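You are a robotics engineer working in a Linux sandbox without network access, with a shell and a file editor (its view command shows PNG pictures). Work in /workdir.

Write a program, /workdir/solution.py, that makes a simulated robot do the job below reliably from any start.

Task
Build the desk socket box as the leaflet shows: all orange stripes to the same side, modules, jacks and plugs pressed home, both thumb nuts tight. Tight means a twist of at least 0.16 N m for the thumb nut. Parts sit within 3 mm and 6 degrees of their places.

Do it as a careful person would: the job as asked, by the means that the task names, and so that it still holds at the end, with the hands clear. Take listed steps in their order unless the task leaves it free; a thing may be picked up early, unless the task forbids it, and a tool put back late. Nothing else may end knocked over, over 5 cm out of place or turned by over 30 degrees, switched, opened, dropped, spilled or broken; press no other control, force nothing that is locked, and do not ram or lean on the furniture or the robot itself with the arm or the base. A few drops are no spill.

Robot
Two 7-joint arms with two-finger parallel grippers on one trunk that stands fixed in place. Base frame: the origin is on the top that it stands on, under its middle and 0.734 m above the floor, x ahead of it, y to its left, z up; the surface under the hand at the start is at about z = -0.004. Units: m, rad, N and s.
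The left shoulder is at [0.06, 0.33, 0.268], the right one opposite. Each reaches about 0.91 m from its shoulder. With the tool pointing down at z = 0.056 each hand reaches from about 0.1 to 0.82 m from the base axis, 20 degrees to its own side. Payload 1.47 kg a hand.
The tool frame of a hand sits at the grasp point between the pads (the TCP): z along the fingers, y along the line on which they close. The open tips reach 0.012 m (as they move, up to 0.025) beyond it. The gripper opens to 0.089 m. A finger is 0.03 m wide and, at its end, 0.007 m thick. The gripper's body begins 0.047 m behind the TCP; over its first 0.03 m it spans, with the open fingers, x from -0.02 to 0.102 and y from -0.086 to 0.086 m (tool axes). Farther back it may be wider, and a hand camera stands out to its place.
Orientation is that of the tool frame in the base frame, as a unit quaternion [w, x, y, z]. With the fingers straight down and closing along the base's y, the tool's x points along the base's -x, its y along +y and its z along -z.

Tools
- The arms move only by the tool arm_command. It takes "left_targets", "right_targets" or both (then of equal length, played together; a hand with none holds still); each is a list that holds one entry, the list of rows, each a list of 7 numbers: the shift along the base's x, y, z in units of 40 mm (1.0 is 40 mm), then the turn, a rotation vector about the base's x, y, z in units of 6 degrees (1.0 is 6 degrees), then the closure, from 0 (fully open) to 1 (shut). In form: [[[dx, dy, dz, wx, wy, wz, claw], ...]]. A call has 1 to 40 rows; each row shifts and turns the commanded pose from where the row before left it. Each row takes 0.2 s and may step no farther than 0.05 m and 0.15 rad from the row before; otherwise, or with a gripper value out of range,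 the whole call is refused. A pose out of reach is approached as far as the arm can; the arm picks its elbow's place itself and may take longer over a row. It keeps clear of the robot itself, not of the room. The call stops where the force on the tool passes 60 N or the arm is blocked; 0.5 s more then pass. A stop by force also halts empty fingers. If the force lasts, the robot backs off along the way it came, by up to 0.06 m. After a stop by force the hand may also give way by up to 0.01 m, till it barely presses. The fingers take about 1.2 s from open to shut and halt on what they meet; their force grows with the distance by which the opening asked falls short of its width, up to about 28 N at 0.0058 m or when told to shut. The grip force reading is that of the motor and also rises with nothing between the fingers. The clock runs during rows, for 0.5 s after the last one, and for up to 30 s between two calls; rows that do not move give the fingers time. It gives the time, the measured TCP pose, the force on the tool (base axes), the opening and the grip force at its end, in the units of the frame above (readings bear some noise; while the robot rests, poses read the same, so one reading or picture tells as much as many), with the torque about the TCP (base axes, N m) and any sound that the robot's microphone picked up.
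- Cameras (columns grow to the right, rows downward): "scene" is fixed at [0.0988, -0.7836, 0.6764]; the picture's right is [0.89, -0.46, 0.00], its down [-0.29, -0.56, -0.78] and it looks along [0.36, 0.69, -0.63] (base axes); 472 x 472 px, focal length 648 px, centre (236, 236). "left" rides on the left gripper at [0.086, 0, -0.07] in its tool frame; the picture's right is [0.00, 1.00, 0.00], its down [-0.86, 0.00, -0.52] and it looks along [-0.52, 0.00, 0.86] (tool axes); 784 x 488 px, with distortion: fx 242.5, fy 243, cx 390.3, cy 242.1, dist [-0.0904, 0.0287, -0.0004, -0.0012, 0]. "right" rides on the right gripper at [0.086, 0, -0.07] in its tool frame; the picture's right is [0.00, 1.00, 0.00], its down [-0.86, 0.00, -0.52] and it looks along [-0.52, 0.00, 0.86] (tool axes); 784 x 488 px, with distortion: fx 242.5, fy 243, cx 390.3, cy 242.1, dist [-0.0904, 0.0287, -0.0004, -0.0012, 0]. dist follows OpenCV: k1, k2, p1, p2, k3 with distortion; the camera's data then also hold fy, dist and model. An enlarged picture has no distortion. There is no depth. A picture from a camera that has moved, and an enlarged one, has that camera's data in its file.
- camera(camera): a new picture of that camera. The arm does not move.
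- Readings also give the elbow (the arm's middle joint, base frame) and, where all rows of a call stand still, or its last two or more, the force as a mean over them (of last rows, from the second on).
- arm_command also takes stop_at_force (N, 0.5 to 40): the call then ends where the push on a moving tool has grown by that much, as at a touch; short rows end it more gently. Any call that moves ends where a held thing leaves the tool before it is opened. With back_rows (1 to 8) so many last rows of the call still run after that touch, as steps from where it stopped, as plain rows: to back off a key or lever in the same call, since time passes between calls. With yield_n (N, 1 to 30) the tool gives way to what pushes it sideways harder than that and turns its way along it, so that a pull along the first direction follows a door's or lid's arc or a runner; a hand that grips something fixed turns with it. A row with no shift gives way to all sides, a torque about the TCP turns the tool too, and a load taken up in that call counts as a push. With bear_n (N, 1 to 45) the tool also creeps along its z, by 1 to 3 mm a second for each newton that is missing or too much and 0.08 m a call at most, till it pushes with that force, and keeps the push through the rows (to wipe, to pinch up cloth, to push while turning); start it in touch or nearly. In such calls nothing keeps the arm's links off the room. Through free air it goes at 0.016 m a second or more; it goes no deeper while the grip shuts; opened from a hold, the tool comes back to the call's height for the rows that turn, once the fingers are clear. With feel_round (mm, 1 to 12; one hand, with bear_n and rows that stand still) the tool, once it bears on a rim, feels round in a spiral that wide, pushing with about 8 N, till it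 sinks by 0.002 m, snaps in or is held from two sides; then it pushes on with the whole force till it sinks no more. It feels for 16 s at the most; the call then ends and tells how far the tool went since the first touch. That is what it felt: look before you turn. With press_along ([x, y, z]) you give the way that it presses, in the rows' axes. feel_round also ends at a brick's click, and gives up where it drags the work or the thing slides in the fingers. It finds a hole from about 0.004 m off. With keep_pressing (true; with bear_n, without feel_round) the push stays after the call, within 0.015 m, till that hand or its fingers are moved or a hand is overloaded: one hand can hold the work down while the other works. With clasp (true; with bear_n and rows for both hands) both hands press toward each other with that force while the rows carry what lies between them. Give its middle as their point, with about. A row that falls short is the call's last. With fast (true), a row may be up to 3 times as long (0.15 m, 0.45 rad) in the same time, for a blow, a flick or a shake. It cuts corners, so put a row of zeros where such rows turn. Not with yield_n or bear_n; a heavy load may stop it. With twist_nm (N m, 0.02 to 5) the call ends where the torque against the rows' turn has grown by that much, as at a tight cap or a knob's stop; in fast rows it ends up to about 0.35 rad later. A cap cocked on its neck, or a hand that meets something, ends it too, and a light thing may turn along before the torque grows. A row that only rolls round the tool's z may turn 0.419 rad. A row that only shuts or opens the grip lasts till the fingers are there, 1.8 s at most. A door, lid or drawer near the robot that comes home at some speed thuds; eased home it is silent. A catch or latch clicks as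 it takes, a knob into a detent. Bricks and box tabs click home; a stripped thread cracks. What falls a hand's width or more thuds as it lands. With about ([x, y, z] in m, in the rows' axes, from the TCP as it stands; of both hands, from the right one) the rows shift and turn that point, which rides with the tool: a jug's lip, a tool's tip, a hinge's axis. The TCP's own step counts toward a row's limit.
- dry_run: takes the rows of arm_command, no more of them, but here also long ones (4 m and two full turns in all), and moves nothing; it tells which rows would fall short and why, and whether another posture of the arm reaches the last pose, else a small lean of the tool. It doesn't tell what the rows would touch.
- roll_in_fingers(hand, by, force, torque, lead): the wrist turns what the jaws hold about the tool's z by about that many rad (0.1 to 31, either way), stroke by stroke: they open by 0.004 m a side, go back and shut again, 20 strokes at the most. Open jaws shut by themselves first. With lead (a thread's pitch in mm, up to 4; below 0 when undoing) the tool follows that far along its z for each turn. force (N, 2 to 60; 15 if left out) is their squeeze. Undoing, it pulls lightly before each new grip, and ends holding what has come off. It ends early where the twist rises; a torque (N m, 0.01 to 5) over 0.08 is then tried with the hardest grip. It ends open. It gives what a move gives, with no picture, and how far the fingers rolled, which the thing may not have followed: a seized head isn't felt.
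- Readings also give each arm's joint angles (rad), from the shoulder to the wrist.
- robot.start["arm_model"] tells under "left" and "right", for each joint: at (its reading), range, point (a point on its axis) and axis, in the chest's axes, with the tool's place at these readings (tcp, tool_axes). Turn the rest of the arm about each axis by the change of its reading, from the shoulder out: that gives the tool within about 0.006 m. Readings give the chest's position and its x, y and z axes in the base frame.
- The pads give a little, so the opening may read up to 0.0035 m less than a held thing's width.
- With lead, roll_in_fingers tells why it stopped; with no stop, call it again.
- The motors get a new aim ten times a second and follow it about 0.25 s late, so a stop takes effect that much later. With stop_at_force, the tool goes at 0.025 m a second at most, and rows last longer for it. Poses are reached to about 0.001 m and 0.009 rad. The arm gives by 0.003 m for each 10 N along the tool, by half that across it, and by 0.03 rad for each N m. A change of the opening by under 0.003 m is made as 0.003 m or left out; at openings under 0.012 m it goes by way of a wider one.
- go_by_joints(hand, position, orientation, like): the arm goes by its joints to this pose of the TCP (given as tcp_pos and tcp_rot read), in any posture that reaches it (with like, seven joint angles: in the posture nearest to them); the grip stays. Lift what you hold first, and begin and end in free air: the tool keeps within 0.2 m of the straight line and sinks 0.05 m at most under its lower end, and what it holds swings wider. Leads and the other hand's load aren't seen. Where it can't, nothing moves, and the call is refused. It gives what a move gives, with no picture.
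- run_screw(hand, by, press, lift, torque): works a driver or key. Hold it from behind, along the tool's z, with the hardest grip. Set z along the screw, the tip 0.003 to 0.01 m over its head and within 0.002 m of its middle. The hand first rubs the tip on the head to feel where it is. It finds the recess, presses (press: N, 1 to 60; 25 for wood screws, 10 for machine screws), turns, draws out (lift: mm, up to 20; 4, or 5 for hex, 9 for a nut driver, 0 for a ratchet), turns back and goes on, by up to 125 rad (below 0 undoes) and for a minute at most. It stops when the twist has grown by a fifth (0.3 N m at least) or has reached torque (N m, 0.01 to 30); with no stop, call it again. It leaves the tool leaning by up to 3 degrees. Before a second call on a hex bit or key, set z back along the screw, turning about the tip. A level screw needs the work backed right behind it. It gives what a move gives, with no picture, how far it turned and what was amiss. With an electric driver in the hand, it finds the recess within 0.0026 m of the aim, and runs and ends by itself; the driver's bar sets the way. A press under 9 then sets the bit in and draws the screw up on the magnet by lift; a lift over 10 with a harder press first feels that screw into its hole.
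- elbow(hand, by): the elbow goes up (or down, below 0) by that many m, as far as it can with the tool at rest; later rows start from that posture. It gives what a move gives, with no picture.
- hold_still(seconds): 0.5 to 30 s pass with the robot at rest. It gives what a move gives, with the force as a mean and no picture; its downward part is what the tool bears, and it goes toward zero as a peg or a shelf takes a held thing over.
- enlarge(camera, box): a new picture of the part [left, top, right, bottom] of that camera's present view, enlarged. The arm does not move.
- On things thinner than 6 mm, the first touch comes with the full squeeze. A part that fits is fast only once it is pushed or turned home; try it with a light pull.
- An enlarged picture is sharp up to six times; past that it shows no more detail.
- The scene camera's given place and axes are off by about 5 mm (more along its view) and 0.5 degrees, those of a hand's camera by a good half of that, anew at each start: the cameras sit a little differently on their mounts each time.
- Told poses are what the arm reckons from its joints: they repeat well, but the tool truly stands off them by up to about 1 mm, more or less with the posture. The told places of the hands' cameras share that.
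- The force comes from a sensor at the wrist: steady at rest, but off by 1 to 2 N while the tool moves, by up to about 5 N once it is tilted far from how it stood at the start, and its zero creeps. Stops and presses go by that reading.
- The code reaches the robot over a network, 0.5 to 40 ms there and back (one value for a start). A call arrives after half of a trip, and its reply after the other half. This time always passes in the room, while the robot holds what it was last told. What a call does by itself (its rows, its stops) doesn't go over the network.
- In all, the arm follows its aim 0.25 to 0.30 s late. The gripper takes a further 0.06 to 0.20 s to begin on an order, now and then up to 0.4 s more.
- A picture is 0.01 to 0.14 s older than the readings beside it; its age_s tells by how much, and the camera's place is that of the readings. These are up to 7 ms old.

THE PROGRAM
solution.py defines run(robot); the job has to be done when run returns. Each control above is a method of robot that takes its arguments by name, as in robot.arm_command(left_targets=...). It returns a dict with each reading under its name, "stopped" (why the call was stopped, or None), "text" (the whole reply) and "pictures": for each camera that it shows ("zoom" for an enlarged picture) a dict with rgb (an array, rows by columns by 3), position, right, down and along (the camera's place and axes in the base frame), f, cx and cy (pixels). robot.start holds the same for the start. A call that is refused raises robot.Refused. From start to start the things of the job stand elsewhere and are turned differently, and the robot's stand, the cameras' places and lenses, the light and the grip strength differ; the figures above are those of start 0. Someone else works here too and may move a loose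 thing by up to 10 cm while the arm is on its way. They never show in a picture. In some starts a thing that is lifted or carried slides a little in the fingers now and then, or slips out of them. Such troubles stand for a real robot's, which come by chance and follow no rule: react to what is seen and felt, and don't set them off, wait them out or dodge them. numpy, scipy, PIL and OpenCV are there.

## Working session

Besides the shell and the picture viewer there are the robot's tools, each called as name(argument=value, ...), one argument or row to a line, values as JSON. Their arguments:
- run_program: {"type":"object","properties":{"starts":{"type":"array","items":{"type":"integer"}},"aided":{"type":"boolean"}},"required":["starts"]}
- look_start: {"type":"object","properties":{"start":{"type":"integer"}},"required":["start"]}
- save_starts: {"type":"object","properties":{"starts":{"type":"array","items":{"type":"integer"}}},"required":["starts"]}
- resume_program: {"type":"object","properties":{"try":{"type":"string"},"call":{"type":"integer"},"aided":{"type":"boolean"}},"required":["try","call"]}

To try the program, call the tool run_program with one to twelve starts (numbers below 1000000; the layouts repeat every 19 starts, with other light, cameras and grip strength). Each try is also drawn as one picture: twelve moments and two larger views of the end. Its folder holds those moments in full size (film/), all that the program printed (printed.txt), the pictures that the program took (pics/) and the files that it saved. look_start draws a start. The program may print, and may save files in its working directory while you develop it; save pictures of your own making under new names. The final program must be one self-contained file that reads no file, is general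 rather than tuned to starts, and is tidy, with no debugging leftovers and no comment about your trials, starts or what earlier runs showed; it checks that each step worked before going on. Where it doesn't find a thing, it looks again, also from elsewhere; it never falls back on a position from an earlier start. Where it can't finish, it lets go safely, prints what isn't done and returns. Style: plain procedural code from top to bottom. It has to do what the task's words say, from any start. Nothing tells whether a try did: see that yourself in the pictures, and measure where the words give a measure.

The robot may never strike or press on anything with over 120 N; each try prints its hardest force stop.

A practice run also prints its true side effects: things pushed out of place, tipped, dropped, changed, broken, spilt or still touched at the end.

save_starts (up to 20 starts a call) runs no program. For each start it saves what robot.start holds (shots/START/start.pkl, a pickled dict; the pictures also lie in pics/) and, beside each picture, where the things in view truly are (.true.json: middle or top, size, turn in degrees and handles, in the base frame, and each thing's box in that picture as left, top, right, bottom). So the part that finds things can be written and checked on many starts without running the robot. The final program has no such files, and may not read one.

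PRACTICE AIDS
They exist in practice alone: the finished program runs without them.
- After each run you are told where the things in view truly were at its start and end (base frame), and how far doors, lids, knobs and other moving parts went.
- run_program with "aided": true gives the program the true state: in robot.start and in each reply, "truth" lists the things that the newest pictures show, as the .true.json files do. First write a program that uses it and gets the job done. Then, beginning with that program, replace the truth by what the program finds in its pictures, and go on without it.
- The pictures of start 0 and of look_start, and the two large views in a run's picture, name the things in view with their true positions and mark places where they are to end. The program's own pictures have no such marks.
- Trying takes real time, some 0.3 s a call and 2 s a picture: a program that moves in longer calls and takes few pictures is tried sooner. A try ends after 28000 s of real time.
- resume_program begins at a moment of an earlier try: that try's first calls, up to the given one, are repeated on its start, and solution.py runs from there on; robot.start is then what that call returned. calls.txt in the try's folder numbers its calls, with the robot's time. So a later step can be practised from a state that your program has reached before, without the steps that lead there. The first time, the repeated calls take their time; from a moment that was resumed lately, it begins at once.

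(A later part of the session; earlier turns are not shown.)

```bash
cd /workdir && cat src/80_handle.py
```

```text
# ---------------------------------------------------------------- picking up and putting down

HEAVY = 3  # N, far more than any loose part weighs


def around(shape, t, margin):
    return apply(t, corners(shape["lo"] - margin, shape["hi"] + margin))


def descend(cell, arm, target, force, slowly=6 * MM):
    """Moves the tool over the target and, in the plane of its pads, down to it, the last bit slowly, or till it touches something."""
    up = (Z - target[2, 1] * target[:3, 1]) / (1 - target[2, 1] ** 2)
    over = shifted(target, up * max(arm.tool[2, 3] - target[2, 3] - 2 * MM, 0))
    near = shifted(target, up * min(slowly, over[2, 3] - target[2, 3]))
    rows = rows_through(arm.tool, [over, near], arm.opening, 5 * MM) + rows_through(near, [target], arm.opening, 1.5 * MM)
    return command(cell, arm, rows, stop_at_force=force)


def rise(cell, arm, height):
    return glide(cell, arm, shifted(arm.tool, Z * min(height, 6 * MM)), shifted(arm.tool, Z * height), stride=0.015)


def nearest_alike(part, t, wanted):
    """Pose t, or one in which the part looks the same, nearest to the wanted pose."""
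    return min(alike(part, t), key=lambda other: off_by(other, wanted))


def closest_fit(cell, view, part):
    """The pose of a part in a close picture; it may lie on another face than it seemed, or lean on something."""
    guess = settled(cell, part.shape, part.pose)
    t = rated_fit(view, part.shape, guess, (3 * MM, 3 * MM, 1 * MM, 0, 0, 5 * DEG))[1]
    rating, _, t = best_turned(view, [part.name], t, 0.5)
    rating *= ramp(bottom_of(part.shape, t) - cell.desk, -5 * MM, -2 * MM)
    log("closest", rating, (bottom_of(part.shape, t) - cell.desk) / MM)  # dev
    if rating < 0.78:
        better, tumbled = best_tumbled(cell, view, part.name, t, 0.5)
        if better * odds(part.name, tumbled) > rating * odds(part.name, t) + 0.05:
            rating, t = better, tumbled
    better, leaning = rated_fit(view, part.shape, t, (3 * MM, 3 * MM, 3 * MM, 8 * DEG, 8 * DEG, 5 * DEG), 0.5)
    return leaning if better > rating + 0.2 * (guess is not part.pose) and bottom_of(part.shape, leaning) > cell.desk - 3 * MM else t


def of_like_paint(view, part, t):
    """Those of a part's name and its family's whose paints agree with the picture about best."""
    names = [part.name] + [name for family in (MODULES, JACKS) if part.name in family for name in family if name != part.name]
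    agreed = [max(in_sight(view, SHAPES[name], spun(part.shape, t, quarters))[1] for quarters in range(4)) for name in names]
    return [name for name, agreement in zip(names, agreed) if agreement > max(agreed) - 0.13]


def inspect(cell, arm, part):
    """Looks closely at a part on the desk and at its surroundings; it has to be there, and be what it seemed."""
    middle = centre_of(part)
    take_in(cell, view_of(cell, arm, middle + corners((-0.07, -0.07, 0), (0.07, 0.07, 0))))
    if part.pose is None or np.linalg.norm(centre_of(part) - middle) > 0.02:
        raise Setback("the %s isn't where it was" % part.name)
    view = view_of(cell, arm, around(part.shape, part.pose, 8 * MM))
    judge_paints(cell, view, part)
    if part.setbacks and in_sight(view, part.shape, part.pose)[0] < 0.6:  # it is hidden from here, so the last pictures have to do
        return
    t = closest_fit(cell, view, part)
    rating, name, t = best_turned(view, of_like_paint(view, part, t) if odds(part.name, t) == 1 else [part.name], t, 0.5)
    log("inspect", part.name, "->", name, rating, rating, rating, (t[:3, 3] - part.pose[:3, 3]) / MM, turn_between(part.pose, t) / DEG)  # dev
    if name != part.name or rating < 0.8 * SURE:
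        lose(part)
        for other in cell.parts:
            if other.name == name and not other.seated and rating > SURE:
                other.pose, other.rating = t, rating
        raise Setback("the %s isn't what it seemed" % part.name)
    part.pose, part.rating = t, rating


def look_at_load(cell, arm, trust=0.15, least=0.4):
    """Finds how the held part sits in the fingers; it counts as having slid only where that fits the picture better by the trust in the hold."""
    part, middle = arm.held, apply(arm.in_hand, arm.held.shape["middle"])
    view = view_of(cell, arm, around(part.shape, arm.tool @ arm.in_hand, 8 * MM))
    view["camera"] = arm.camera
    set_screens(view, [(np.eye(4), box) for box in hand_screens(arm.width)])
    span = np.array([4 * MM, 0.8 * MM, 4 * MM, 1.5 * DEG, 6 * DEG, 1.5 * DEG])
    t, share = fit_pose(view, part.shape, arm.in_hand, 0.3 * span, (0.15 * MM, 0.1 * MM, 0.15 * MM, 0.2 * DEG, 0.2 * DEG, 0.1 * DEG))
    shifts = [(0, 0), (0, 7), (-6, 3), (6, 3)] + [(0, -7), (0, 14), (0, 21), (-7, 11), (7, 11)] * (share < 0.5)
    angles = [-11, 0, 11] + [-33, -22, 22, 33] * (share < 0.5)
    slides = [np.array([x * MM, 0, z * MM, 0, angle * DEG, 0]) for x, z in shifts for angle in angles]
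    slid, better = max((fit_pose(view, part.shape, nudged(arm.in_hand, slide, middle), span, 0.4 * span) for slide in slides),
                       key=lambda fit: fit[1] - 3 * off_by(fit[0], t))
    log("load", part.name, share, (apply(t, part.shape["middle"]) - middle) / MM, turn_between(arm.in_hand, t) / DEG, "or", better, (apply(slid, part.shape["middle"]) - middle) / MM, turn_between(arm.in_hand, slid)[1] / DEG)  # dev
    if better > share + trust + 3 * off_by(slid, t):
        log("SLID")  # dev
        t, share = slid, better
    if share < least:
        raise Setback("can't see how the %s sits in the fingers" % part.name)
    arm.in_hand = nearest_alike(part, t, arm.in_hand)


def pick(cell, part, move):
    """Takes a part from the desk by the planned grasp."""
    arm, tool = move.arm, move.start @ move.grasp
    lowest = heights(tool[None], np.array([move.width]))[0]
    reach(cell, arm, shifted(tool, Z * (max(top_of(part.shape, part.pose) + 0.012, cell.desk + 0.048) - lowest)), move.width + SPARE)
    inspect(cell, arm, part)
    start = nearest_alike(part, part.pose, move.start)
    tool = start @ move.grasp
    if off_by(start, move.start) > 0.035 or hand_gaps(tool[None], move.width + SPARE, obstacles(cell, part))[0] < -1 * MM:
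        raise Setback("the %s needs another grasp" % part.name)
    unloaded = arm.force
    arrived(arm, descend(cell, arm, tool, 6), tool, 3.5 * MM)
    set_opening(cell, arm, 0)
    log("gripped", part.name, arm.width / MM, "of", move.width / MM, "off", (arm.tool[:3, 3] - tool[:3, 3]) / MM, turn_between(tool, arm.tool) / DEG, arm.force, DEV["reply"][arm.hand + "_grip_force"])  # dev
    if not -4.5 * MM < arm.width - move.width < 1.5 * MM:
        lose(part)
        raise Setback("the fingers missed the %s" % part.name)
    arm.held, arm.in_hand, arm.grip_width = part, inverse(arm.tool) @ start, arm.width
    arm.in_hand = nudged(arm.in_hand, np.r_[0, -apply(arm.in_hand, move.grasp[:3, 3])[1], 0, np.cross(arm.in_hand[:3, :3] @ move.grasp[:3, 1], Y)], np.zeros(3))
    lose(part)
    if rise(cell, arm, 0.05)["stopped"] or unloaded[2] - arm.force[2] > HEAVY:
        descend(cell, arm, tool, 10)
        let_go(cell, arm, SPARE)
        lose(part)
        cell.housing.rating = SURE
        raise Setback("the %s hangs on to something" % part.name)
    log("weight", part.name, unloaded[2] - arm.force[2])  # dev
    look_at_load(cell, arm)


def let_go(cell, arm, spare):
    """Opens the fingers by a little and draws them up off the part, which stays as it is."""
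    part = arm.held
    part.pose, part.rating, arm.held = arm.tool @ arm.in_hand, SURE, None
    set_opening(cell, arm, min(arm.width + 1.5 * MM + spare, WIDEST))
    rise(cell, arm, max(top_of(part.shape, part.pose) + 0.012 - heights(arm.tool[None], np.array([arm.width]))[0], 0.012))


def put_down(cell, arm, spot):
    """Sets the held part down on the desk in this pose."""
    part = arm.held
    reach(cell, arm, shifted(spot, Z * 0.05) @ inverse(arm.in_hand))
    look_at_load(cell, arm, least=0)
    take_in(cell, view_of(cell, arm, apply(spot, part.shape["middle"]) + corners((-0.06, -0.06, 0), (0.06, 0.06, 0))))
    tool, boxes = spot @ inverse(arm.in_hand), solids(cell)
    if min(hand_gaps(tool[None], arm.width + SPARE, boxes)[0], load_gaps(tool[None], part.shape, arm.in_hand, boxes)[0]) < -1 * MM:
        raise Setback("there is no room to put the %s down" % part.name)
    for force in (3, 5):
        if arm.tool[2, 3] > tool[2, 3] + 3 * MM:
            descend(cell, arm, shifted(tool, -Z * 3 * MM), force, 7 * MM)
    log("put down", part.name, (arm.tool[2, 3] - tool[2, 3]) / MM, arm.force)  # dev
    if arm.tool[2, 3] > tool[2, 3] + 0.021:
        raise Setback("something lies where the %s was to be put down" % part.name)
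    let_go(cell, arm, SPARE)
    part.pose = shifted(part.pose, Z * (cell.desk - bottom_of(part.shape, part.pose)))


# ---------------------------------------------------------------- seating and pressing

FIRMEST = 47  # N, more than any push fit takes
SEATING = 14  # N, enough to push a part that has snapped in right down


def look_at_seat(cell, arm, seat, *ignore):
    """Fixes the housing's pose from a close picture of what is round a seat."""
    housing, middle = cell.housing, seat[:3, 3] * (1, 1, 0) + Z * 0.05
    at_end = abs(middle[0]) > 0.15
    view = view_of(cell, arm, apply(housing.pose, middle + corners((-0.04, -0.036, -0.05 * at_end), (0.04, 0.036, 0))))
    screen_off(cell, view, housing)
    shape, guess = dict(assembly(cell, *ignore), middle=middle, spacing=2.5 * MM), shifted(housing.pose, Z * (cell.desk - housing.pose[2, 3]))
    span, sigma = (5 * MM, 5 * MM, 0.7 * MM, 0, 0, 1.5 * DEG), (4 * MM, 4 * MM, 0.4 * MM, 0, 0, 1 * DEG)
    t, share = fit_pose(view, shape, guess, span, sigma)
    for step in SPREAD[1:25] * (0.012, 0.012, 0, 0, 0, 3 * DEG) if share < 0.7 else []:
        other, better = fit_pose(view, shape, nudged(guess, step, apply(guess, middle)), span, sigma)
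        if better > share + 0.03:
            t, share = other, better
    log("seat seen", share, (apply(t, middle) - apply(guess, middle)) / MM, turn_between(housing.pose, t)[2] / DEG)  # dev
    if share < 0.4:
        raise Setback("the housing isn't where it was")
    move_housing(cell, t)
    return view


def over_seat(cell, arm, seat, height):
    """The pose of the tool that holds its part this high over the seat."""
    return shifted(cell.housing.pose @ seat, Z * height) @ inverse(arm.in_hand)


def height_over(cell, arm, seat):
    return (arm.tool @ arm.in_hand)[2, 3] - (cell.housing.pose @ seat)[2, 3]


def line_up(cell, arm, seat, trust):
    """Brings the held part just over where it enters, checking both by sight."""
    entry = arm.held.kind.entry
    reach(cell, arm, over_seat(cell, arm, seat, entry + 0.014))
    for _ in range(3):
        look_at_load(cell, arm, trust)
        look_at_seat(cell, arm, seat)
        if off_by(arm.tool, over_seat(cell, arm, seat, entry + 0.014)) < 3.5 * MM:
            break
        travel(cell, arm, over_seat(cell, arm, seat, entry + 0.014))
    room = hand_gaps(over_seat(cell, arm, seat, arm.held.kind.proud)[None], arm.width + 3 * MM, obstacles(cell))[0]
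    if room < -1.5 * MM:
        raise Setback("the %s sits badly in the fingers" % arm.held.name)
    glide(cell, arm, *[over_seat(cell, arm, seat, entry + height) for height in (9 * MM, 3.5 * MM)], stride=2 * MM, stop_at_force=8)


def insert(cell, arm, seat):
    """Lowers the held part into its seat, feeling for the hole where it meets a rim; tells whether it may be let go."""
    kind, unloaded = arm.held.kind, arm.force
    log("lined up", (inverse(cell.housing.pose @ seat) @ arm.tool @ arm.in_hand)[:3, 3] / MM, turn_between(cell.housing.pose @ seat, arm.tool @ arm.in_hand) / DEG, "lean", np.arccos(-arm.tool[2, 2]) / DEG)  # dev
    stages = [(0, kind.entry + 1.5 * MM), (0, kind.entry - 4 * MM), (0, kind.proud)]
    if arm.held.name == "end cap":  # drawn outward against its stud, it gets past the housing's edge
        stages[2:2] = [(2 * MM, kind.entry - 6 * MM), (2 * MM, kind.entry - 13 * MM)]
    glide(cell, arm, *[over_seat(cell, arm, seat @ pose(place=X * out), height) for out, height in stages], stride=1.6 * MM, stop_at_force=12)
    log("inserted", (inverse(cell.housing.pose @ seat) @ arm.tool @ arm.in_hand)[:3, 3] / MM, arm.force)  # dev
    for force, rim in ((14, np.inf), (20, 0.78 * kind.entry), (26, kind.entry - 11 * MM)):
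        height = height_over(cell, arm, seat)
        if height < kind.guided or "snap" in cell.heard:
            break
        if height > rim:
            stay(cell, arm, 3, bear_n=10, feel_round=3, press_along=[0, 0, -1])
            log("felt", (inverse(cell.housing.pose @ seat) @ arm.tool @ arm.in_hand)[:3, 3] / MM, arm.force)  # dev
        else:
            nudge(cell, arm, Z * (kind.proud - height - 0.4 * MM * (force - 10)), 1.6 * MM, stop_at_force=force)
            log("pushed", (inverse(cell.housing.pose @ seat) @ arm.tool @ arm.in_hand)[:3, 3] / MM, arm.force)  # dev
    if height_over(cell, arm, seat) > kind.guided and "snap" not in cell.heard:
        return False
    if arm.held.name == "stick light":  # it is too slim to stand under a finger tip
        push_home(cell, arm, unloaded, SEATING)
        arm.in_hand = inverse(arm.tool) @ cell.housing.pose @ seat
    return True


def press_poses(part):
    """Poses of the tool whose finger tips stand on a point of a part's top; on the switch they stand either side of the rocker."""
    width, yaws = (0.028, (90, 270)) if part.name == "switch module" else (0.0, range(0, 360, 30))
    stances = [(0, 0), (0, -6), (0, 6)] + [(lean, -12.5 * np.sign(lean)) for lean in (-40, -30, -20, -10, 10, 20, 30)]
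    found = [(pose(turn(Z * yaw * DEG) @ DOWN @ turn(Y * lean * DEG), Z * 3.5 * MM) @ pose(place=(-x * MM, 0, 3.5 * MM - tip_of(width))),
              width, 0.01 * x ** 2 + 0.5 * (yaw % 90 > 0)) for yaw in yaws for lean, x in stances]
    poses, widths, flaws = map(np.array, zip(*found))
    return Record(poses=poses, widths=widths, flaws=flaws, groups=np.arange(len(poses)))


def plan_press(cell, part, tops):
    """The arm, the tool's pose and the opening that best press on a part's top, which may go on through some more poses."""
    presses = press_poses(part)
    costs = hold_costs(cell, part, tops, presses, 0, 2 * MM).max(0) + presses.flaws + part.setbacks * cell.dice.random(len(presses.poses))
    costs += [[3 * off_by(arm.tool, tops[0] @ t) for t in presses.poses] for arm in cell.arms]
    side, best = np.unravel_index(np.argmin(costs), costs.shape)
    if np.isinf(costs[side, best]):
        raise Setback("found no way to press the %s" % part.name)
    return cell.arms[side], tops[0] @ presses.poses[best], presses.widths[best]


def push_home(cell, arm, unloaded, enough):
    """Pushes down harder and harder, till the part has snapped in and bears enough or the force is spent, and eases off.
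    The arm gives outward under the load, so it is steered back all the while."""
    start, pushed = arm.tool[:3, 3], np.zeros(3)
    inward = unit((arm.shoulder - start) * (1, 1, 0))
    for _ in range(12):
        force = arm.force - unloaded
        if force[2] > (enough if "snap" in cell.heard else FIRMEST) or arm.tool[2, 3] < start[2] - 0.018:
            break
        step = (start - arm.tool[:3, 3] + force * 0.5 * MM) * (1, 1, 0) + (0.2 * inward - Z) * 4.5 * MM
        if arm.opening:  # loaded fingers are left as they stand
            arm.opening = arm.width
        stopped = nudge(cell, arm, step, 1.3 * MM)["stopped"]
        log("pressed", (arm.tool[:3, 3] - start) / MM, arm.force - unloaded, arm.width / MM, pushed / MM, pushed @ inward / MM)  # dev
        pushed = np.zeros(3) if stopped else pushed + step
        if stopped:
            break
    nudge(cell, arm, Z * 4 * MM * (not arm.held) + Z * (arm.tool[2, 3] - start[2]) - pushed, 6 * MM)


def press(cell, part):
    """Presses a part home with the finger tips, and then feels that it has stayed down. An end cap is only felt, beside its stud."""
    is_cap = part.name == "end cap"
    top = part.shape["boxes"][part.kind.grip, 1, 2] if part.name in MODULES else part.shape["hi"][2]
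    points = [(0.019, 0, top), (0.019, 0, top - 8 * MM)] if is_cap else [Z * top]
    arm, tool, opening = plan_press(cell, part, np.array([cell.housing.pose @ part.seat @ pose(place=point) for point in points]))
    reach(cell, arm, shifted(tool, Z * (part.kind.entry + (20 if part.setbacks else 4) * MM)), opening)
    unloaded = arm.force
    for pushes in range(4):
        descend(cell, arm, shifted(tool, -Z * 6 * MM), 4, 0.016)
        proud = arm.tool[2, 3] - tool[2, 3]
        log("press touch", (arm.tool[:3, 3] - tool[:3, 3]) / MM, arm.force - unloaded)  # dev
        astray = not -3 * MM < proud < (part.kind.guided + 1 * MM if pushes or is_cap else part.kind.entry - 1 * MM)
        is_down = proud < (1.2 + 0.6 * pushes) * MM if "snap" in cell.heard else pushes > 1 and proud < 1.3 * MM
        part.home = not astray and (is_down or is_cap)
        if part.home or astray or pushes == 3:
            break
        push_home(cell, arm, unloaded, SEATING * (pushes + 1))
    rise(cell, arm, 0.02)
    if astray:
        lose(part)
        part.seat, cell.housing.rating = None, SURE
    if not part.home:
        raise Setback("the %s isn't home" % part.name)
```

```bash
cd /workdir && cat src/60_find.py
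```

```text
# ---------------------------------------------------------------- finding things in a picture

HUES = dict(red=(359, 17), orange=(21, 13), wood=(33, 12), yellow=(45, 14), brass=(42, 14), green=(115, 45), blue=(222, 24), purple=(272, 26))
WORK_AREA = np.array([(-0.04, -0.82), (0.76, 0.82)])
SURE = 0.5  # the least rating of a true sighting
RESTING = np.array([10 * MM, 10 * MM, 0.7 * MM, 0.7 * DEG, 0.7 * DEG, 20 * DEG])  # how free a pose on the desk is


def ramp(value, zero, one):
    return np.clip((value - zero) / (one - zero), 0, 1)


def screen_off(cell, view, *ignore):
    """Tells the view what may hide things in it."""
    arm = view["arm"]
    screens = [(view["tool"], box) for box in hand_screens(view["width"])]
    screens += [(t, box + np.array([[-1], [1]]) * 0.8 * margin * (margin > 0.02)) for t, box, margin in solids(cell, *ignore)]
    if arm.held and arm.held not in ignore:
        screens += [(view["tool"] @ arm.in_hand, box) for box in arm.held.shape["boxes"]]
    set_screens(view, screens)


def open_desk(cell, view):
    """At a quarter of the picture's size: where it shows nothing that is known."""
    rows, columns = view["levels"][2].shape[:2]
    points = onto_level(view, 4.0 * np.stack(np.meshgrid(np.arange(columns), np.arange(rows)), -1).reshape(-1, 2), cell.desk)
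    inside = ((points[:, :2] > WORK_AREA[0]) & (points[:, :2] < WORK_AREA[1])).all(1) & (room_at(points, backdrop(cell)) > 0)
    return (inside & unscreened(view, points, 2 * MM)).reshape(rows, columns)


def judge_paints(cell, view, *ignore):
    """Adds to the view, for each paint, how much each pixel looks like it, and what but the ignored may hide things."""
    screen_off(cell, view)
    small = view["levels"][2]
    plain = open_desk(cell, view) & (small.min(2) > 0.8 * small.max(2))
    hue, tint, light = cv2.split(cv2.cvtColor(view["levels"][0] / 255, cv2.COLOR_RGB2HSV))
    light = light * 255 / np.median(small.max(2)[plain] if plain.sum() > 300 else small.max(2))
    like = {paint: np.exp(-(((hue - at + 180) % 360 - 180) / width) ** 4) * ramp(tint, 0.14, 0.28) for paint, (at, width) in HUES.items()}
    like["desk"] = like["steel"] = like["pin"] = dull = ramp(tint, 0.36, 0.2)
    like["hole"] = ramp(light, 0.85, 0.55)
    like["black"] = like["hole"] * ramp(tint * light, 0.25, 0.15)
    like["white"] = dull * ramp(light, 0.95, 1.35)
    like["grey"] = dull * ramp(light, 0.35, 0.6) * ramp(light, 1.7, 1.35)
    like["print"] = ramp(cv2.dilate(cv2.morphologyEx(light, cv2.MORPH_BLACKHAT, np.ones((9, 9))) / (light + 0.5), np.ones((45, 45))), 0.06, 0.14)
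    view["like"] = np.array([like[paint] for paint in PAINT], np.float32)
    screen_off(cell, view, *ignore)


def likeness(view, paints, pixels):
    column, row = (np.minimum(np.maximum(pixels[..., i] + 0.5, 0), view["size"][i] - 1).astype(int) for i in (0, 1))
    return view["like"][paints, row, column]


def facing(view, points, normals):
    """How much of each bit of surface the camera sees; faces in the light count most."""
    return np.maximum((unit(view["camera"][:3, 3] - points) * normals).sum(-1), 0) * (0.6 + 0.4 * normals[..., 2])


def in_sight(view, shape, t):
    """The share of a shape's near side that is in the picture and unhidden, and how well its paints agree there."""
    skin = shape["skin"]
    points = apply(t, skin["points"])
    weight = skin["areas"] * facing(view, points, skin["normals"] @ t[:3, :3].T)
    weight *= ~hidden(points, view["camera"][:3, 3], t, shape["boxes"], -0.4 * MM)
    seen = weight * visible_points(view, shape, t, points)
    if not seen.any():
        return 0.0, 0.0
    area = np.bincount(skin["paints"], seen)
    agreed = np.bincount(skin["paints"], seen * likeness(view, skin["paints"], project(view, points)))
    return seen.sum() / weight.sum(), (agreed / np.sqrt(area + 1e-12)).sum() / np.sqrt(area).sum()


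def rated_fit(view, shape, guess, span, trust=0.0):
    """A shape's fitted pose and its rating from 0 to 1, by its edges and, the less it is trusted to be there, its paints."""
    t, share = fit_pose(view, shape, guess, span, np.maximum(RESTING, span))
    sight, agreement = in_sight(view, shape, t)
    return share * (trust + (1 - trust) * agreement) * min(1, sight / 0.7), t


def patches_of(view, paint):
    """The outlines of the patches of a paint, by a loose and by a strict measure."""
    masks = [(view["like"][list(PAINT).index(paint)] > least).astype(np.uint8) for least in (0.45, 0.95)]
    return [contour for mask in masks
            for contour in cv2.findContours(cv2.morphologyEx(mask, cv2.MORPH_CLOSE, np.ones((5, 5))), cv2.RETR_EXTERNAL, cv2.CHAIN_APPROX_SIMPLE)[0]]


def long_guesses(view, paint, z, reach, side):
    """Poses of a long thing whose edge at y = side, from -reach to reach, borders a patch of this paint; with that patch."""
    for contour in patches_of(view, paint):
        ring = onto_level(view, cv2.approxPolyDP(contour, 3, True)[:, 0].astype(float), z)
        for a, b in zip(ring, np.roll(ring, -1, 0)):
            if 0.08 < np.linalg.norm(b - a) < 2.2 * reach:
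                along = unit(b - a)
                axes = np.column_stack([along, np.cross(Z, along), Z])
                on_line = (ring[np.abs((ring - a) @ axes[:, 1]) < 8 * MM] - a) @ along
                for end, s in ((a + on_line.min() * along, -1), (a + on_line.max() * along, 1)):
                    if unscreened(view, end + s * 0.015 * along[None])[0]:
                        yield pose(axes, end - axes @ (s * reach, side, 0)), contour


def covered(view, shape, t, contour):
    """The share of a patch of the picture that a shape would cover."""
    patch = cv2.drawContours(np.zeros(view["size"][::-1], np.uint8), [contour], 0, 1, -1)
    pixels = np.argwhere(patch)[::1 + int(patch.sum()) // 500, ::-1].astype(float)
    return hidden(onto_level(view, pixels, t[2, 3] - 0.01), view["camera"][:3, 3], t, shape["boxes"], 3 * MM).mean()


def find_long(cell, view, thing):
    """Looks for the housing, the stand or the leaflet, which faces the robot from behind the work."""
    paint, height, reach, side, lean = dict(housing=("orange", DECK * MM, 0.145, -0.029, 0), stand=("wood", 0.027, 0.095, -0.025, 0),
                                            leaflet=("white", 0.002, 0.211, 0, LEAFLET_LEAN))[thing.name]
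    screen_off(cell, view, thing)
    lift = 1 * MM if cell.housing.rating == 1 else 12 * MM
    span, sigma = (10 * MM, 10 * MM, lift, 0, 0, 2.5 * DEG), (0.02, 0.02, lift, 0.003, 0.003, 0.1)
    best, shape = (0.0, None), assembly(cell) if thing is cell.housing else thing.shape
    for guess, contour in long_guesses(view, paint, cell.desk + height, reach, side):
        guess = shifted(guess, -Z * height) @ pose(turn(-X * lean))
        if in_sight(view, shape, guess)[1] > 0.4 and (not lean or guess[1, 0] < -0.8 and guess[0, 3] > 0.38):
            t, share = fit_pose(view, shape, guess, span, sigma)
            sight, agreement = in_sight(view, shape, t)
            rating = share * agreement * min(1, sight / 0.4) * (agreement if lean else covered(view, shape, t, contour))
            best = max(best, (rating, t), key=lambda found: found[0])
    log("  long", thing.name, best[0])  # dev
    if best[0] > max(0.4, thing.rating):
        thing.rating, thing.pose = best


def spots_of(cell, view, free, paint):
    """Places on the desk where the unexplained part of the picture shows a blob of this paint."""
    like = cv2.resize(view["like"][list(PAINT).index(paint)], free.shape[::-1], interpolation=cv2.INTER_AREA) * free
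    middle = onto_level(view, view["size"][None] / 2, cell.desk)
    scale = view["f"] / 4 / apply(inverse(view["camera"]), middle)[0, 2]
    if paint in ("black", "white"):
        like -= cv2.morphologyEx(like, cv2.MORPH_OPEN, np.ones((2 * int(scale * 0.04) + 1,) * 2))
    blurred = cv2.GaussianBlur(like, (0, 0), scale * dict(black=7, white=7, orange=2).get(paint, 4) * MM)
    size = 2 * int(scale * 0.012) + 3
    rows, columns = np.nonzero((blurred == cv2.dilate(blurred, np.ones((size, size)))) & (blurred > 0.4))
    order = np.argsort(-blurred[rows, columns])[:12]
    return 4.0 * np.column_stack([columns, rows])[order]


def rough_poses(view, shape, rests, pixel, ground):
    """The few poses near a pixel, resting at the height of the ground, in which a shape's paints fit the picture best."""
    skin, found = shape["sketch"], []
    spins = np.array([pose(turn(Z * yaw)) for yaw in np.arange(0, 360, 15) * DEG])
    span = 0.55 * (shape["hi"] - shape["lo"]).max()
    steps = grid((-span, -span, 0), (span, span, 0), span / 5.5)
    for rest in rests:
        height = apply(rest, shape["middle"])[2]
        spot = onto_level(view, pixel[None], ground + height)[0]
        poses = spins @ rest
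        poses[:, :3, 3] = spot - poses[:, :3, :3] @ shape["middle"]
        points = spread_over(poses, skin["points"])
        weight = skin["areas"] * facing(view, points, np.einsum("nij,bj->nbi", poses[:, :3, :3], skin["normals"]))
        used = weight.any(0)
        moves = project(view, spot + steps) - project(view, spot)
        like = likeness(view, skin["paints"][used], project(view, points[:, used])[:, None] + moves[None, :, None])
        scores = np.einsum("nsb,nb->ns", like - 0.5, weight[:, used])
        best, step = scores.max(1), scores.argmax(1)
        peaks = (best >= np.roll(best, 1)) & (best > np.roll(best, -1)) | (best == best.max())
        found += [(best[n], shifted(poses[n], steps[step[n]])) for n in np.nonzero(peaks & (best > 0.15 * weight.sum(1)))[0]]
    found.sort(key=lambda guess: -guess[0])
    return [t for score, t in found if score > 0.8 * found[0][0]][:4]


def centre_of(thing):
    return apply(thing.pose, thing.shape["middle"])


def settled(cell, shape, t):
    """Pose t, set squarely on the desk, or into the stand, if it is nearly so."""
    down = max((t[:3, :3] @ rest[2, :3] for rest in [pose(), *shape["rests"]]), key=lambda up: up[2])
    laid = nudged(t, np.r_[0, 0, 0, np.cross(down, Z)], apply(t, shape["middle"]))
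    gap = bottom_of(shape, laid) - cell.desk - IN_STAND * (shape is SHAPES["stick light"] and t[2, 2] > 0.9)
    return shifted(laid, -Z * gap) if down[2] > np.cos(5 * DEG) and abs(gap) < 5 * MM else t


def odds(name, t):
    """How far a rating counts; less where the part wouldn't lie on its usual face."""
    return 1 if abs(t[2, :3] @ KINDS[name].lies) > 0.9 and t[2, 2] > -0.9 else 0.85


def spun(shape, t, quarters):
    """Pose t, turned by quarter turns about the shape's most upright axis."""
    axis = t[:3, np.argmax(np.abs(t[2, :3]))]
    return nudged(t, np.r_[0, 0, 0, axis * quarters * np.pi / 2], apply(t, shape["boxes"][0].mean(0)))


def best_tumbled(cell, view, name, t, trust=0.0):
    """The best rating and pose of a kind of part that lies about where pose t is, on any face and turned any way."""
    shape, (x, y) = SHAPES[name], t[:2, np.argmin(np.abs(t[2, :3]))]
    pixel = project(view, apply(t, shape["middle"][None]))
    fits = []
    for yaw, rest in itertools.product(np.arctan2(y, x) + np.arange(0, 360, 30) * DEG, shape["rests"]):
        laid = pose(turn(Z * yaw), Z * cell.desk) @ rest
        middle = apply(laid, shape["middle"])
        guess = shifted(laid, onto_level(view, pixel, middle[2])[0] - middle)
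        fits.append(rated_fit(view, shape, guess, (7 * MM, 7 * MM, 0, 0, 0, 15 * DEG), trust))
    return max(fits, key=lambda fit: fit[0])


def best_turned(view, names, t, trust=0.0):
    """The best rated of these kinds of part, at pose t or quarter turns from it: rating, name and pose."""
    best = 0.0, names[0], t
    for _ in range(2):
        start = best[2]
        for name, quarters in itertools.product(names, range(4)):
            rating, fitted = rated_fit(view, SHAPES[name], spun(SHAPES[name], start, quarters), (3 * MM, 3 * MM, 0, 0, 0, 4 * DEG), trust)
            if rating > best[0] * 1.03:
                best = rating, name, fitted
        if off_by(best[2], start) < 0.05:
            break
    return best


def sunk(shape, t, boxes):
    """The share of a shape's bulk that lies inside the boxes."""
    bulk = np.vstack([grid(*box, 1.5 * shape["spacing"]) for box in shape["boxes"]])
    return (room_at(apply(t, bulk), boxes) < -2.5 * MM).mean()


def identify(cell, view, pixel, paint):
    """What lies on the desk at a pixel of this paint: rating, name and pose."""
    best, taken = (0.0, None, None), obstacles(cell)
    names = [name for name, kind in KINDS.items() if paint in kind.paints]
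    for weight in (1, 0.85):
        for name in names:
            shape = SHAPES[name]
            for guess in rough_poses(view, shape, [t for t in shape["rests"] if odds(name, t) == weight], pixel, cell.desk):
                if sunk(shape, guess, taken) < 0.3:
                    rating, t = rated_fit(view, shape, guess, (5 * MM, 5 * MM, 0, 0, 0, 10 * DEG))
                    best = max(best, (rating * weight * (sunk(shape, t, taken) < 0.1), name, t), key=lambda guess: guess[0])
        if best[0] > SURE + 0.1:
            break
    for name in {part.name for part in cell.parts if part.pose is None and part.setbacks and part.name in names}:
        if 0 < best[0] < SURE + 0.1:
            rating, t = best_tumbled(cell, view, name, pose(place=apply(best[2], SHAPES[best[1]]["middle"]) - SHAPES[name]["middle"]), 0.35)
            best = max(best, (rating * (sunk(SHAPES[name], t, taken) < 0.1), name, t), key=lambda guess: guess[0])
    if best[0] > SURE - 0.15:
        rating, name, t = best_turned(view, best[1:2], best[2])
        best = max(best, (rating * odds(name, t), name, t), key=lambda guess: guess[0])
    return best


def lose(part):
    if part.seated:
        part.seat = None
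    part.last_seen, part.glimpsed, part.pose, part.rating, part.seated = centre_of(part), None, None, 0.0, False


def find_parts(cell, view):
    """Checks the loose parts that should be in the view, and puts a name to whatever else lies there."""
    loose, seen, doubtful = [part for part in cell.parts if not part.seated and part is not view["arm"].held], [], []
    for part in loose:
        guesses = [settled(cell, part.shape, part.pose)] if part.pose is not None else []
        if part.name == "stick light" and not guesses and cell.stand.pose is not None:
            guesses = [cell.stand.pose @ pose(place=(x, 0, cell.desk + IN_STAND - cell.stand.pose[2, 3])) for x in (-0.07, 0.07)]
        for guess in guesses:
            screen_off(cell, view, part)
            if in_sight(view, part.shape, guess)[0] > 0.7:
                rating, t = rated_fit(view, part.shape, guess, (5 * MM, 5 * MM, 0, 0, 0, 8 * DEG), 0.4 * (len(guesses) == 1))
                log("  check", part.name, rating)  # dev
                if rating > SURE:
                    part.pose, part.rating = t, rating
                    seen.append(part)
                elif len(guesses) == 1:
                    doubtful += [(part, guess)] * bool(rating > 0.6 * SURE)
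                    lose(part)
    for paint in ("blue", "white", "red", "green", "purple", "yellow", "orange", "black"):
        screen_off(cell, view)
        for pixel in spots_of(cell, view, open_desk(cell, view), paint):
            screen_off(cell, view)
            waiting = [part for part in loose if paint in KINDS[part.name].paints and part not in seen]
            if waiting and unscreened(view, onto_level(view, pixel[None], cell.desk + 3 * MM))[0]:
                rating, name, t = identify(cell, view, pixel, paint)
                log("  blob", paint, pixel, name, rating)  # dev
                part = min((part for part in waiting if part.name == name), key=lambda part: part.rating, default=None)
                if part and rating > np.clip(part.rating, SURE, 0.7):
                    part.pose, part.rating = t, rating
                    seen.append(part)
                elif part and part.pose is None and rating > 0.7 * SURE:
                    part.glimpsed = apply(t, part.shape["middle"])
    for part, guess in doubtful:
        if part.pose is None and sunk(part.shape, guess, solids(cell, cell.stand)) < 0.1:
            part.pose = guess


def take_in(cell, view):
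    """Learns what it can from a picture of the desk."""
    judge_paints(cell, view)
    if any(part.name == "stick light" and part.pose is None and part is not view["arm"].held for part in cell.parts):
        cell.stand.rating = min(cell.stand.rating, SURE)
    for thing in (cell.housing, cell.stand):
        if thing.rating < 0.6:
            find_long(cell, view, thing)
            if thing is cell.housing and thing.pose is not None:
                cell.desk = thing.pose[2, 3]
    if cell.housing.rating == 1:
        find_parts(cell, view)


def find_leaflet(cell):
    """Looks ahead from well back, where the leaflet can't be in the way, till two pictures agree on its place."""
    leaflet, found = new_thing("leaflet", 0), []
    for y in (-0.05, 0.1, -0.2, 0.2, -0.3, 0.0):
        arm = go_and_look(cell, np.array([0.52, found[-1][1, 3] if leaflet.rating else y, 0.05]), 0.48)
        view = view_of(cell, arm, corners((0.42, -0.6, 0), (0.6, 0.6, 0.1)))
        judge_paints(cell, view)
        leaflet.rating = 0.0
        find_long(cell, view, leaflet)
        take_in(cell, view)
        if leaflet.rating and any(off_by(t, leaflet.pose) < 0.02 for t in found):
            cell.leaflet.pose = leaflet.pose
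            return
        found += [leaflet.pose] * bool(leaflet.rating)
    raise Setback("can't find the leaflet")


def search(cell, wanted, looks):
    """Looks over the desk, where they most likely are, till the wanted things are found; after setbacks, from other places than before."""
    spots = grid((0.04, -0.75, 0), (0.72, 0.75, 0), 0.03) + Z * (cell.desk + 0.015)
    usual = np.exp(-(((spots[:, :2] - (0.34, -0.05)) / (0.3, 0.55)) ** 2).sum(1))
    apart = np.linalg.norm(spots[:, None] - spots, axis=2)
    unseen = np.ones(len(spots))
    for _ in range(looks):
        missing = [thing for thing in wanted if thing.pose is None]
        if not missing:
            return
        hints = [place for thing in missing for place in (thing.last_seen, thing.glimpsed) if place is not None]
        chance = usual + sum(20 * np.exp(-((spots - place) ** 2).sum(1) / 0.1 ** 2) for place in hints)
        chance *= room_at(spots, obstacles(cell, *cell.parts)) > 0.01
        whim = 0.1 * max(thing.setbacks for thing in missing) * cell.dice.random(len(spots))
        best = np.argmax(np.exp(-(apart / 0.15) ** 4) @ (chance * unseen) * (1 + whim))
        unseen[apart[best] < 0.15] *= 0.5
        log("search", [thing.name for thing in missing], spots[best])  # dev
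        try:
            arm = go_and_look(cell, spots[best], 0.36)
        except Setback:
            continue
        view = view_of(cell, arm, spots[apart[best] < 0.2])
        take_in(cell, view)
        screen_off(cell, view, *cell.parts)
        for step in corners((-0.02, -0.02, 0), (0.02, 0.02, 0))[::2]:
            unseen[unscreened(view, spots + step)] *= 0.55


def seated_parts(cell):
    return [part for part in cell.parts if part.seated]


def move_housing(cell, t):
    cell.housing.pose = level(t)
    for part in seated_parts(cell):
        part.pose = cell.housing.pose @ part.seat


def assembly(cell, *ignore):
    """The shape of the housing with all that sits in it."""
    shapes = [(cell.housing.shape, np.eye(4))] + [(part.shape, part.seat) for part in seated_parts(cell) if part not in ignore]
    tables = [dict(shape["edges"], **{end: apply(t, shape["edges"][end]) for end in ("a", "b")},
                   **{side: shape["edges"][side] @ t[:3, :3].T for side in ("n1", "n2")}) for shape, t in shapes]
    boxes = np.vstack([np.sort(apply(t, shape["boxes"]), 1) for shape, t in shapes])
    return dict(cell.housing.shape, boxes=boxes, spacing=5 * MM, edges={key: np.concatenate([table[key] for table in tables]) for key in tables[0]})


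def measure_housing(cell):
    """Fixes the housing's pose, and with it the desk's height, once two pictures of all of it agree."""
    housing, before = cell.housing, None
    span, sigma = (8 * MM, 8 * MM, 3 * MM, 0, 0, 2 * DEG), (0.02, 0.02, 0.01, 0.003, 0.003, 0.1)
    for _ in range(4):
        arm = go_and_look(cell, apply(housing.pose, Z * 0.04), 0.3)
        view = view_of(cell, arm, apply(housing.pose, hull_points(housing.shape) * (1.3, 1, 1)))
        screen_off(cell, view, housing)
        shape = assembly(cell)
        guesses = [housing.pose @ pose(turn(Z * yaw * DEG), X * 0.012 * i) for i in range(-10, 11) for yaw in (-6, 0, 6)]
        t, share = max((fit_pose(view, shape, guess, span, sigma) for guess in guesses), key=lambda fit: fit[1] - min(off_by(fit[0], housing.pose), 0.05))
        log("housing", t[:3, 3] / MM, turn_between(np.eye(4), t) / DEG, share)  # dev
        if share > 0.6 and before is not None and off_by(t, before) < 4 * MM:
            move_housing(cell, line(t, before, 3)[1])
            cell.desk, housing.rating = housing.pose[2, 3], 1.0
            return take_in(cell, view)
        if share > 0.5:
            before = t
            move_housing(cell, t)
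    lose(housing)
    raise Setback("the housing isn't where it seemed to be")
```

```bash
cd /workdir && cat src/62_fallen.py src/90_job.py
```

```text
# ---------------------------------------------------------------- finding a part that has fallen and may lie any way

BEARINGS = 8  # how many directions of edges are told apart
SIDES = np.array([turn(Z * 2.4 * i) @ (np.sqrt(1 - z * z), 0, z) for i, z in enumerate(np.linspace(-0.995, 0.995, 170))])


def cue_maps(view, zoom):
    """The picture, shrunk: how much each pixel looks like an edge of each bearing, and then like each paint."""
    rgb, *likes = (cv2.resize(image, None, fx=zoom, fy=zoom, interpolation=cv2.INTER_AREA) for image in (view["levels"][0], *view["like"]))
    light = 4 * (cv2.blur(rgb.mean(2), (5, 5))[..., None] + 15)
    right, down = cv2.Sobel(rgb, -1, 1, 0) / light, cv2.Sobel(rgb, -1, 0, 1) / light
    slopes = np.array([np.linalg.norm(right * np.cos(a) + down * np.sin(a), axis=2) for a in np.arange(BEARINGS) * np.pi / BEARINGS])
    slopes = np.maximum(slopes - np.roll(slopes, BEARINGS // 2, 0), 0)
    edges = [cv2.dilate(np.float32(slope / (slope + 0.2)), np.ones((3, 3))) for slope in slopes]
    return np.array([cv2.GaussianBlur(edge, (0, 0), 0.8) - 0.5 * cv2.blur(edge, (11, 11)) for edge in edges] + likes)


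def stencils(view, shape, place):
    """For many ways in which a shape could lie at a place: its pose, and for its edges and its paints their pixels, cues and weights."""
    sight, skin = unit(view["camera"][:3, 3] - place), shape["sketch"]
    clear = dict(view, frames=np.zeros((0, 2, 2)), centre=view["centre"] + 5000, size=view["size"] + 10000)
    for side in SIDES:
        axes = Rotation.align_vectors([sight], [side])[0].as_matrix()
        t = pose(axes, place - axes @ shape["middle"])
        rim = edge_samples(clear, shape, t, place, 2.5 * shape["spacing"])
        along = rim["points"] + 1e-4 * np.cross(sight, unit(rim["rates"][:, :3]))
        weight = skin["areas"] * np.maximum(skin["normals"] @ side, 0) * visible_points(clear, shape, t, apply(t, skin["points"]))
        for angle in np.arange(0, 360, 15) * DEG:
            spin = nudged(np.eye(4), np.r_[0, 0, 0, sight * angle], place)
            pixels = project(view, apply(spin, rim["points"]))
            x, y = (project(view, apply(spin, along)) - pixels).T
            yield (spin @ t, (pixels, np.rint(np.arctan2(x, -y) / np.pi * BEARINGS).astype(int) % BEARINGS, rim["weight"]),
                   (project(view, apply(spin @ t, skin["points"][weight > 0])), BEARINGS + skin["paints"][weight > 0], weight[weight > 0]))


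def any_poses(view, shape, place, reach):
    """The poses, within a reach of a place and turned any way, in which a shape's edges and paints fit the picture best."""
    scale = view["f"] / apply(inverse(view["camera"]), place)[2]
    zoom = min(1, 36 / scale / np.linalg.norm(shape["hi"] - shape["lo"]))
    steps, margin = int(reach * scale * zoom), 200
    maps = np.pad(cue_maps(view, zoom), ((0, 0), (margin, margin), (margin, margin)))
    windows, found = np.lib.stride_tricks.sliding_window_view(maps, (2 * steps + 1,) * 2, (1, 2)), []

    def agreement(pixels, cues, weights):
        columns, rows = np.clip((pixels + 0.5) * zoom + margin - steps, 0, np.array(windows.shape[2:0:-1]) - 1).astype(int).T
        return np.tensordot(np.float32(weights / weights.sum()), windows[cues, rows, columns], 1)

    for t, edges, paints in stencils(view, shape, place):
        scores = agreement(*edges) * (0.5 + agreement(*paints))
        step = np.array(np.unravel_index(np.argmax(scores), scores.shape))[::-1] - steps
        found.append((scores.max(), shifted(t, onto_level(view, project(view, place[None]) + step / zoom, place[2])[0] - place)))
    return [t for _, t in sorted(found, key=lambda guess: -guess[0])[:60]]


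def known_edges(cell, view):
    """Points on the edges of the known things in a view, and how clearly the picture shows each."""
    points, shown = [], []
    for thing in [cell.housing] + loose_parts(cell):
        shape = assembly(cell) if thing is cell.housing else thing.shape
        screen_off(cell, view, thing)
        t = fit_pose(view, shape, thing.pose, (3 * MM, 3 * MM, 1 * MM, 0, 0, 1 * DEG))[0]
        samples = edge_samples(view, shape, t, t[:3, 3], 2.5 * MM)
        if len(samples["points"]):
            offset, strength = edge_offsets(view, samples, 0.5 * MM, 2.5 * MM)
            points += list(samples["points"])
            shown += list(ramp(strength, 0.08, 0.3) * (np.abs(offset) < np.maximum(1.2, 0.4 * MM * samples["scale"])))
    screen_off(cell, view)
    return np.reshape(points, (-1, 3)), np.array(shown)


def opacity(view, shape, t):
    """How surely a shape at pose t hides the known edges behind it; from 0 to 1."""
    points, shown = view["known"]
    behind = hidden(points, view["camera"][:3, 3], t, shape["boxes"], -1 * MM)
    return ramp(shown[behind].sum() / (behind.sum() + 4), 0.8, 0.35)


def joint_fit(views, shape, guess, eye):
    """The rating and the pose of a shape in several pictures, from a guess whose distance from the eye is unsure."""
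    ray, sigma = unit(apply(guess, shape["middle"]) - eye), np.array([10 * MM] * 3 + [10 * DEG] * 3)
    fits = [polish_pose(views, [shape] * len(views), t, shape["middle"], sigma, t, shape["spacing"], np.array([3, 2, 1.4, 1]) * MM)
            for t in shifted([guess] * 7, np.arange(-18, 19, 6)[:, None] * MM * ray)]
    t = max(fits, key=lambda fit: fit[1])[0]
    ratings = sorted(rated_fit(view, shape, t, (0.6 * MM, 0.6 * MM, 0, 0, 0, 0), 0.3)[0] * opacity(view, shape, t) for view in views)
    return np.sqrt(ratings[-2] * np.mean(ratings)), t


def best_perched(cell, views, part, places):
    """The best rating and pose of a part that lies in its seat, or on or against something near one of some places."""
    shape, taken, best = part.shape, solids(cell), (0.0, None)
    empty = [(name, seat) for name, seat in STEPS[0] + STEPS[1] if not part_for(cell, name, seat).seated]
    holes = [(cell.housing.pose @ seat, SHAPES[name]["boxes"][0], 4 * MM) for name, seat in empty]
    in_seat = [shifted(cell.housing.pose @ seat, Z * z) for seat in likely_seats(part) for z in np.arange(0, part.kind.entry, 6 * MM)]
    for view, place in itertools.product(views, places):
        span, tried = (4 * MM, 4 * MM, 8 * MM, 10 * DEG, 10 * DEG, 10 * DEG), []
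        fits = [rated_fit(view, shape, guess, span, 0.3) for guess in any_poses(view, shape, place, 0.065) + in_seat]
        for rating, guess in sorted([(rating * opacity(view, shape, t), t) for rating, t in fits], key=lambda fit: -fit[0]):
            if rating > max(0.45, 0.9 * best[0]) and all(off_by(nearest_alike(part, guess, other), other) > 0.025 for other in tried):
                tried.append(guess)
                rating, t = joint_fit(views, shape, guess, view["camera"][:3, 3])
                if bottom_of(shape, t) > cell.desk - 3 * MM and sunk(shape, t, taken) < 0.12 + sunk(shape, t, holes):
                    best = max(best, (rating, t), key=lambda fit: fit[0])
        if best[0] > 0.8:
            break
    return best


def is_in_seat(cell, part, seat):
    """Whether a part stands squarely in a seat, deep enough to be pressed or screwed home; a nut may be turned any way."""
    home = cell.housing.pose @ seat
    t = inverse(home) @ nearest_alike(part, part.pose, home)
    askew = turn_between(pose(), t) * (1, 1, part.name != "thumb nut")
    return t[2, 3] < part.kind.guided + 2 * MM and np.linalg.norm(t[:2, 3]) < 3 * MM and np.linalg.norm(askew) < 6 * DEG


def likely_seats(part):
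    """The seats that a missing part may be in: the one that it was last brought to or, for a nut, either stud."""
    if part.name == "thumb nut":
        return [seat for step in STEPS for name, seat in step if name == part.name]
    return [] if part.seat is None else [part.seat]


def find_fallen(cell, part):
    """Looks from three sides whether a missing part lies on the housing, or leans on something where it was last seen."""
    regions = [apply(cell.housing.pose, np.array([(x, 0, 0.06) for x in (-0.15, -0.05, 0.05, 0.15)]))]
    if part.last_seen is not None:
        regions.append(np.array([(*part.last_seen[:2], cell.desk + 0.018)]))
    for places in regions:
        views = []
        for aside in np.array([(-0.04, 0.12, 0), (0.08, 0, 0), (-0.04, -0.12, 0)]) @ cell.housing.pose[:3, :3].T:
            arm = go_and_look(cell, places.mean(0) + aside, 0.3)
            views.append(view_of(cell, arm, (places[:, None] + corners((-0.05, -0.05, 0), (0.05, 0.05, 0))).reshape(-1, 3)))
            judge_paints(cell, views[-1])
            views[-1]["known"] = known_edges(cell, views[-1])
        rating, t = best_perched(cell, views, part, places)
        log("  perched", part.name, rating, *([] if t is None else [apply(inverse(cell.housing.pose) @ t, part.shape["middle"]) / MM, t[2, :3]]))  # dev
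        if rating > SURE + 0.1:
            part.pose, part.rating = t, rating
            for seat in likely_seats(part):
                if is_in_seat(cell, part, seat):
                    part.seated, part.seat = True, seat
            return move_housing(cell, cell.housing.pose)


# ---------------------------------------------------------------- the job

PATIENCE = 15  # how many setbacks one part may have


def get_bearings(cell):
    """Sees to it that the cameras are calibrated and that the housing's pose is sure; then looks for all the rest."""
    for arm in cell.arms:
        if arm.camera is arm.told_camera:
            park(cell, arm)
            calibrate(cell, arm)
    if cell.leaflet.pose is None:
        find_leaflet(cell)
    if cell.housing.rating < 1:
        search(cell, [cell.housing], 12)
        if cell.housing.pose is None:
            raise Setback("can't find the housing")
        measure_housing(cell)
        search(cell, cell.things, 10)
        log("FOUND", [(t.name, round(float(t.rating), 2)) for t in cell.things])  # dev
        save_state(cell, "survey")  # dev


def free_hands(cell):
    """Draws the hands up out of whatever they were at, and puts down what they hold."""
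    for arm in cell.arms:
        if arm.tool[2, 3] < cell.desk + 0.14:
            if not arm.held and arm.width > arm.opening + 2 * MM:
                set_opening(cell, arm, min(arm.width + 8 * MM, WIDEST))
            if "out of reach" in rise(cell, arm, 0.06)["text"]:
                nudge(cell, arm, 0.08 * unit((0.45, 0.2 * arm.side, 0.3) - arm.tool[:3, 3]), 0.01, stop_at_force=10)
    for arm in cell.arms:
        if arm.held:
            put_down(cell, arm, spot_for_load(cell, arm))


def fetch(cell, part, seat):
    """Gets a part into a hand that can seat it, taking it anew where that is needed; gives the arm and the seat, suitably turned."""
    seats = alike(part, seat)
    for _ in range(6):
        try:
            move = plan_move(cell, part, cell.housing.pose @ seats)
        except Setback:
            make_room(cell, part, cell.housing.pose @ seats)
            raise
        pick(cell, part, move)
        if move.seat is not None:
            return move.arm, seats[move.seat]
        put_down(cell, move.arm, move.goal)
    raise Setback("can't get a good hold on the %s" % part.name)


def place(cell, part, seat):
    """Brings a part from the desk into its seat, far enough to stay there."""
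    arm, part.seat = fetch(cell, part, seat)
    for trust in (0.15, 0, 0):
        line_up(cell, arm, part.seat, trust)
        if (start_nut if part.name == "thumb nut" else insert)(cell, arm, part.seat):
            part.seated, part.home = True, part.name == "end cap"
            return let_go(cell, arm, 6 * MM)
        rise(cell, arm, part.kind.entry + 0.014 - height_over(cell, arm, part.seat))
    raise Setback("the %s didn't go in" % part.name)


def fit(cell, part, seat):
    """Does all that is still needed to get a part home in its seat."""
    free_hands(cell)
    get_bearings(cell)
    while cramped(cell, cell.housing.pose[None])[0] > 0.012 * (part.setbacks < 3) and cell.housing.setbacks < PATIENCE:
        cell.housing.setbacks += 1
        slide_housing(cell)
        get_bearings(cell)
    log("=====", part.name)  # dev
    wanted = [other for other in cell.parts if other is part or other.setbacks]
    search(cell, wanted, 6 + part.setbacks)
    for other in wanted:
        if other.pose is None:
            find_fallen(cell, other)
    if part_for(cell, part.name, seat) is not part:
        raise Setback("the other %s is nearer" % part.name)
    clear_seat(cell, part, seat)
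    if part.pose is None:
        raise Setback("can't find the %s" % part.name)
    cell.heard = ""
    if not part.seated:
        place(cell, part, seat)
        save_state(cell, "placed " + part.name)  # dev
    if part.name == "thumb nut":
        tighten(cell, part)
    elif not part.home:
        press(cell, part)
    move_housing(cell, cell.housing.pose)


def part_for(cell, name, seat):
    """The part that sits in a seat already, or else the nearest loose one of that name."""
    def distance(part):
        if part.seated:
            return -1 if np.allclose(part.seat[:3, 3], seat[:3, 3]) else np.inf
        if part.pose is None or cell.housing.pose is None:
            return 9 + part.setbacks
        return np.linalg.norm(part.pose[:3, 3] - (cell.housing.pose @ seat)[:3, 3]) + 0.3 * part.setbacks
    return min((part for part in cell.parts if part.name == name), key=distance)


def do_step(cell, step):
    """Fits the parts of one of the leaflet's steps; one that gives trouble waits for the others. Tells whether all are home."""
    while True:
        todo = [(part_for(cell, name, seat), seat) for name, seat in step]
        part, seat = min(todo, key=lambda job: (job[0].home, not job[0].seated, job[0].setbacks // 3))
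        if part.home or part.setbacks >= PATIENCE:
            return part.home
        try:
            fit(cell, part, seat)
            forget_failures(cell)
            save_state(cell, "done " + part.name)  # dev
        except Exception as setback:
            log("SETBACK", setback, "" if isinstance(setback, Setback) else traceback.format_exc())  # dev
            print("At the %s: %s" % (part.name, setback))
            part.setbacks += 1
            if part.seat is not None:
                cell.housing.rating = min(cell.housing.rating, SURE)
            save_state(cell, "setback " + part.name)  # dev


def withdraw(cell):
    """Lets go of everything and takes the hands clear of the work."""
    for _ in range(5):
        try:
            free_hands(cell)
            for arm in cell.arms:
                park(cell, arm)
            return
        except Exception as setback:
            print("While withdrawing:", setback)


def run(robot):
    cell = new_cell(robot)
    for step in STEPS:
        if not do_step(cell, step):
            break
    dev_end(cell)  # dev
    withdraw(cell)
    undone = [part.name for part in cell.parts if not part.home]
    print("Not done: " + ", ".join(undone) if undone else "The socket box is built.")
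```

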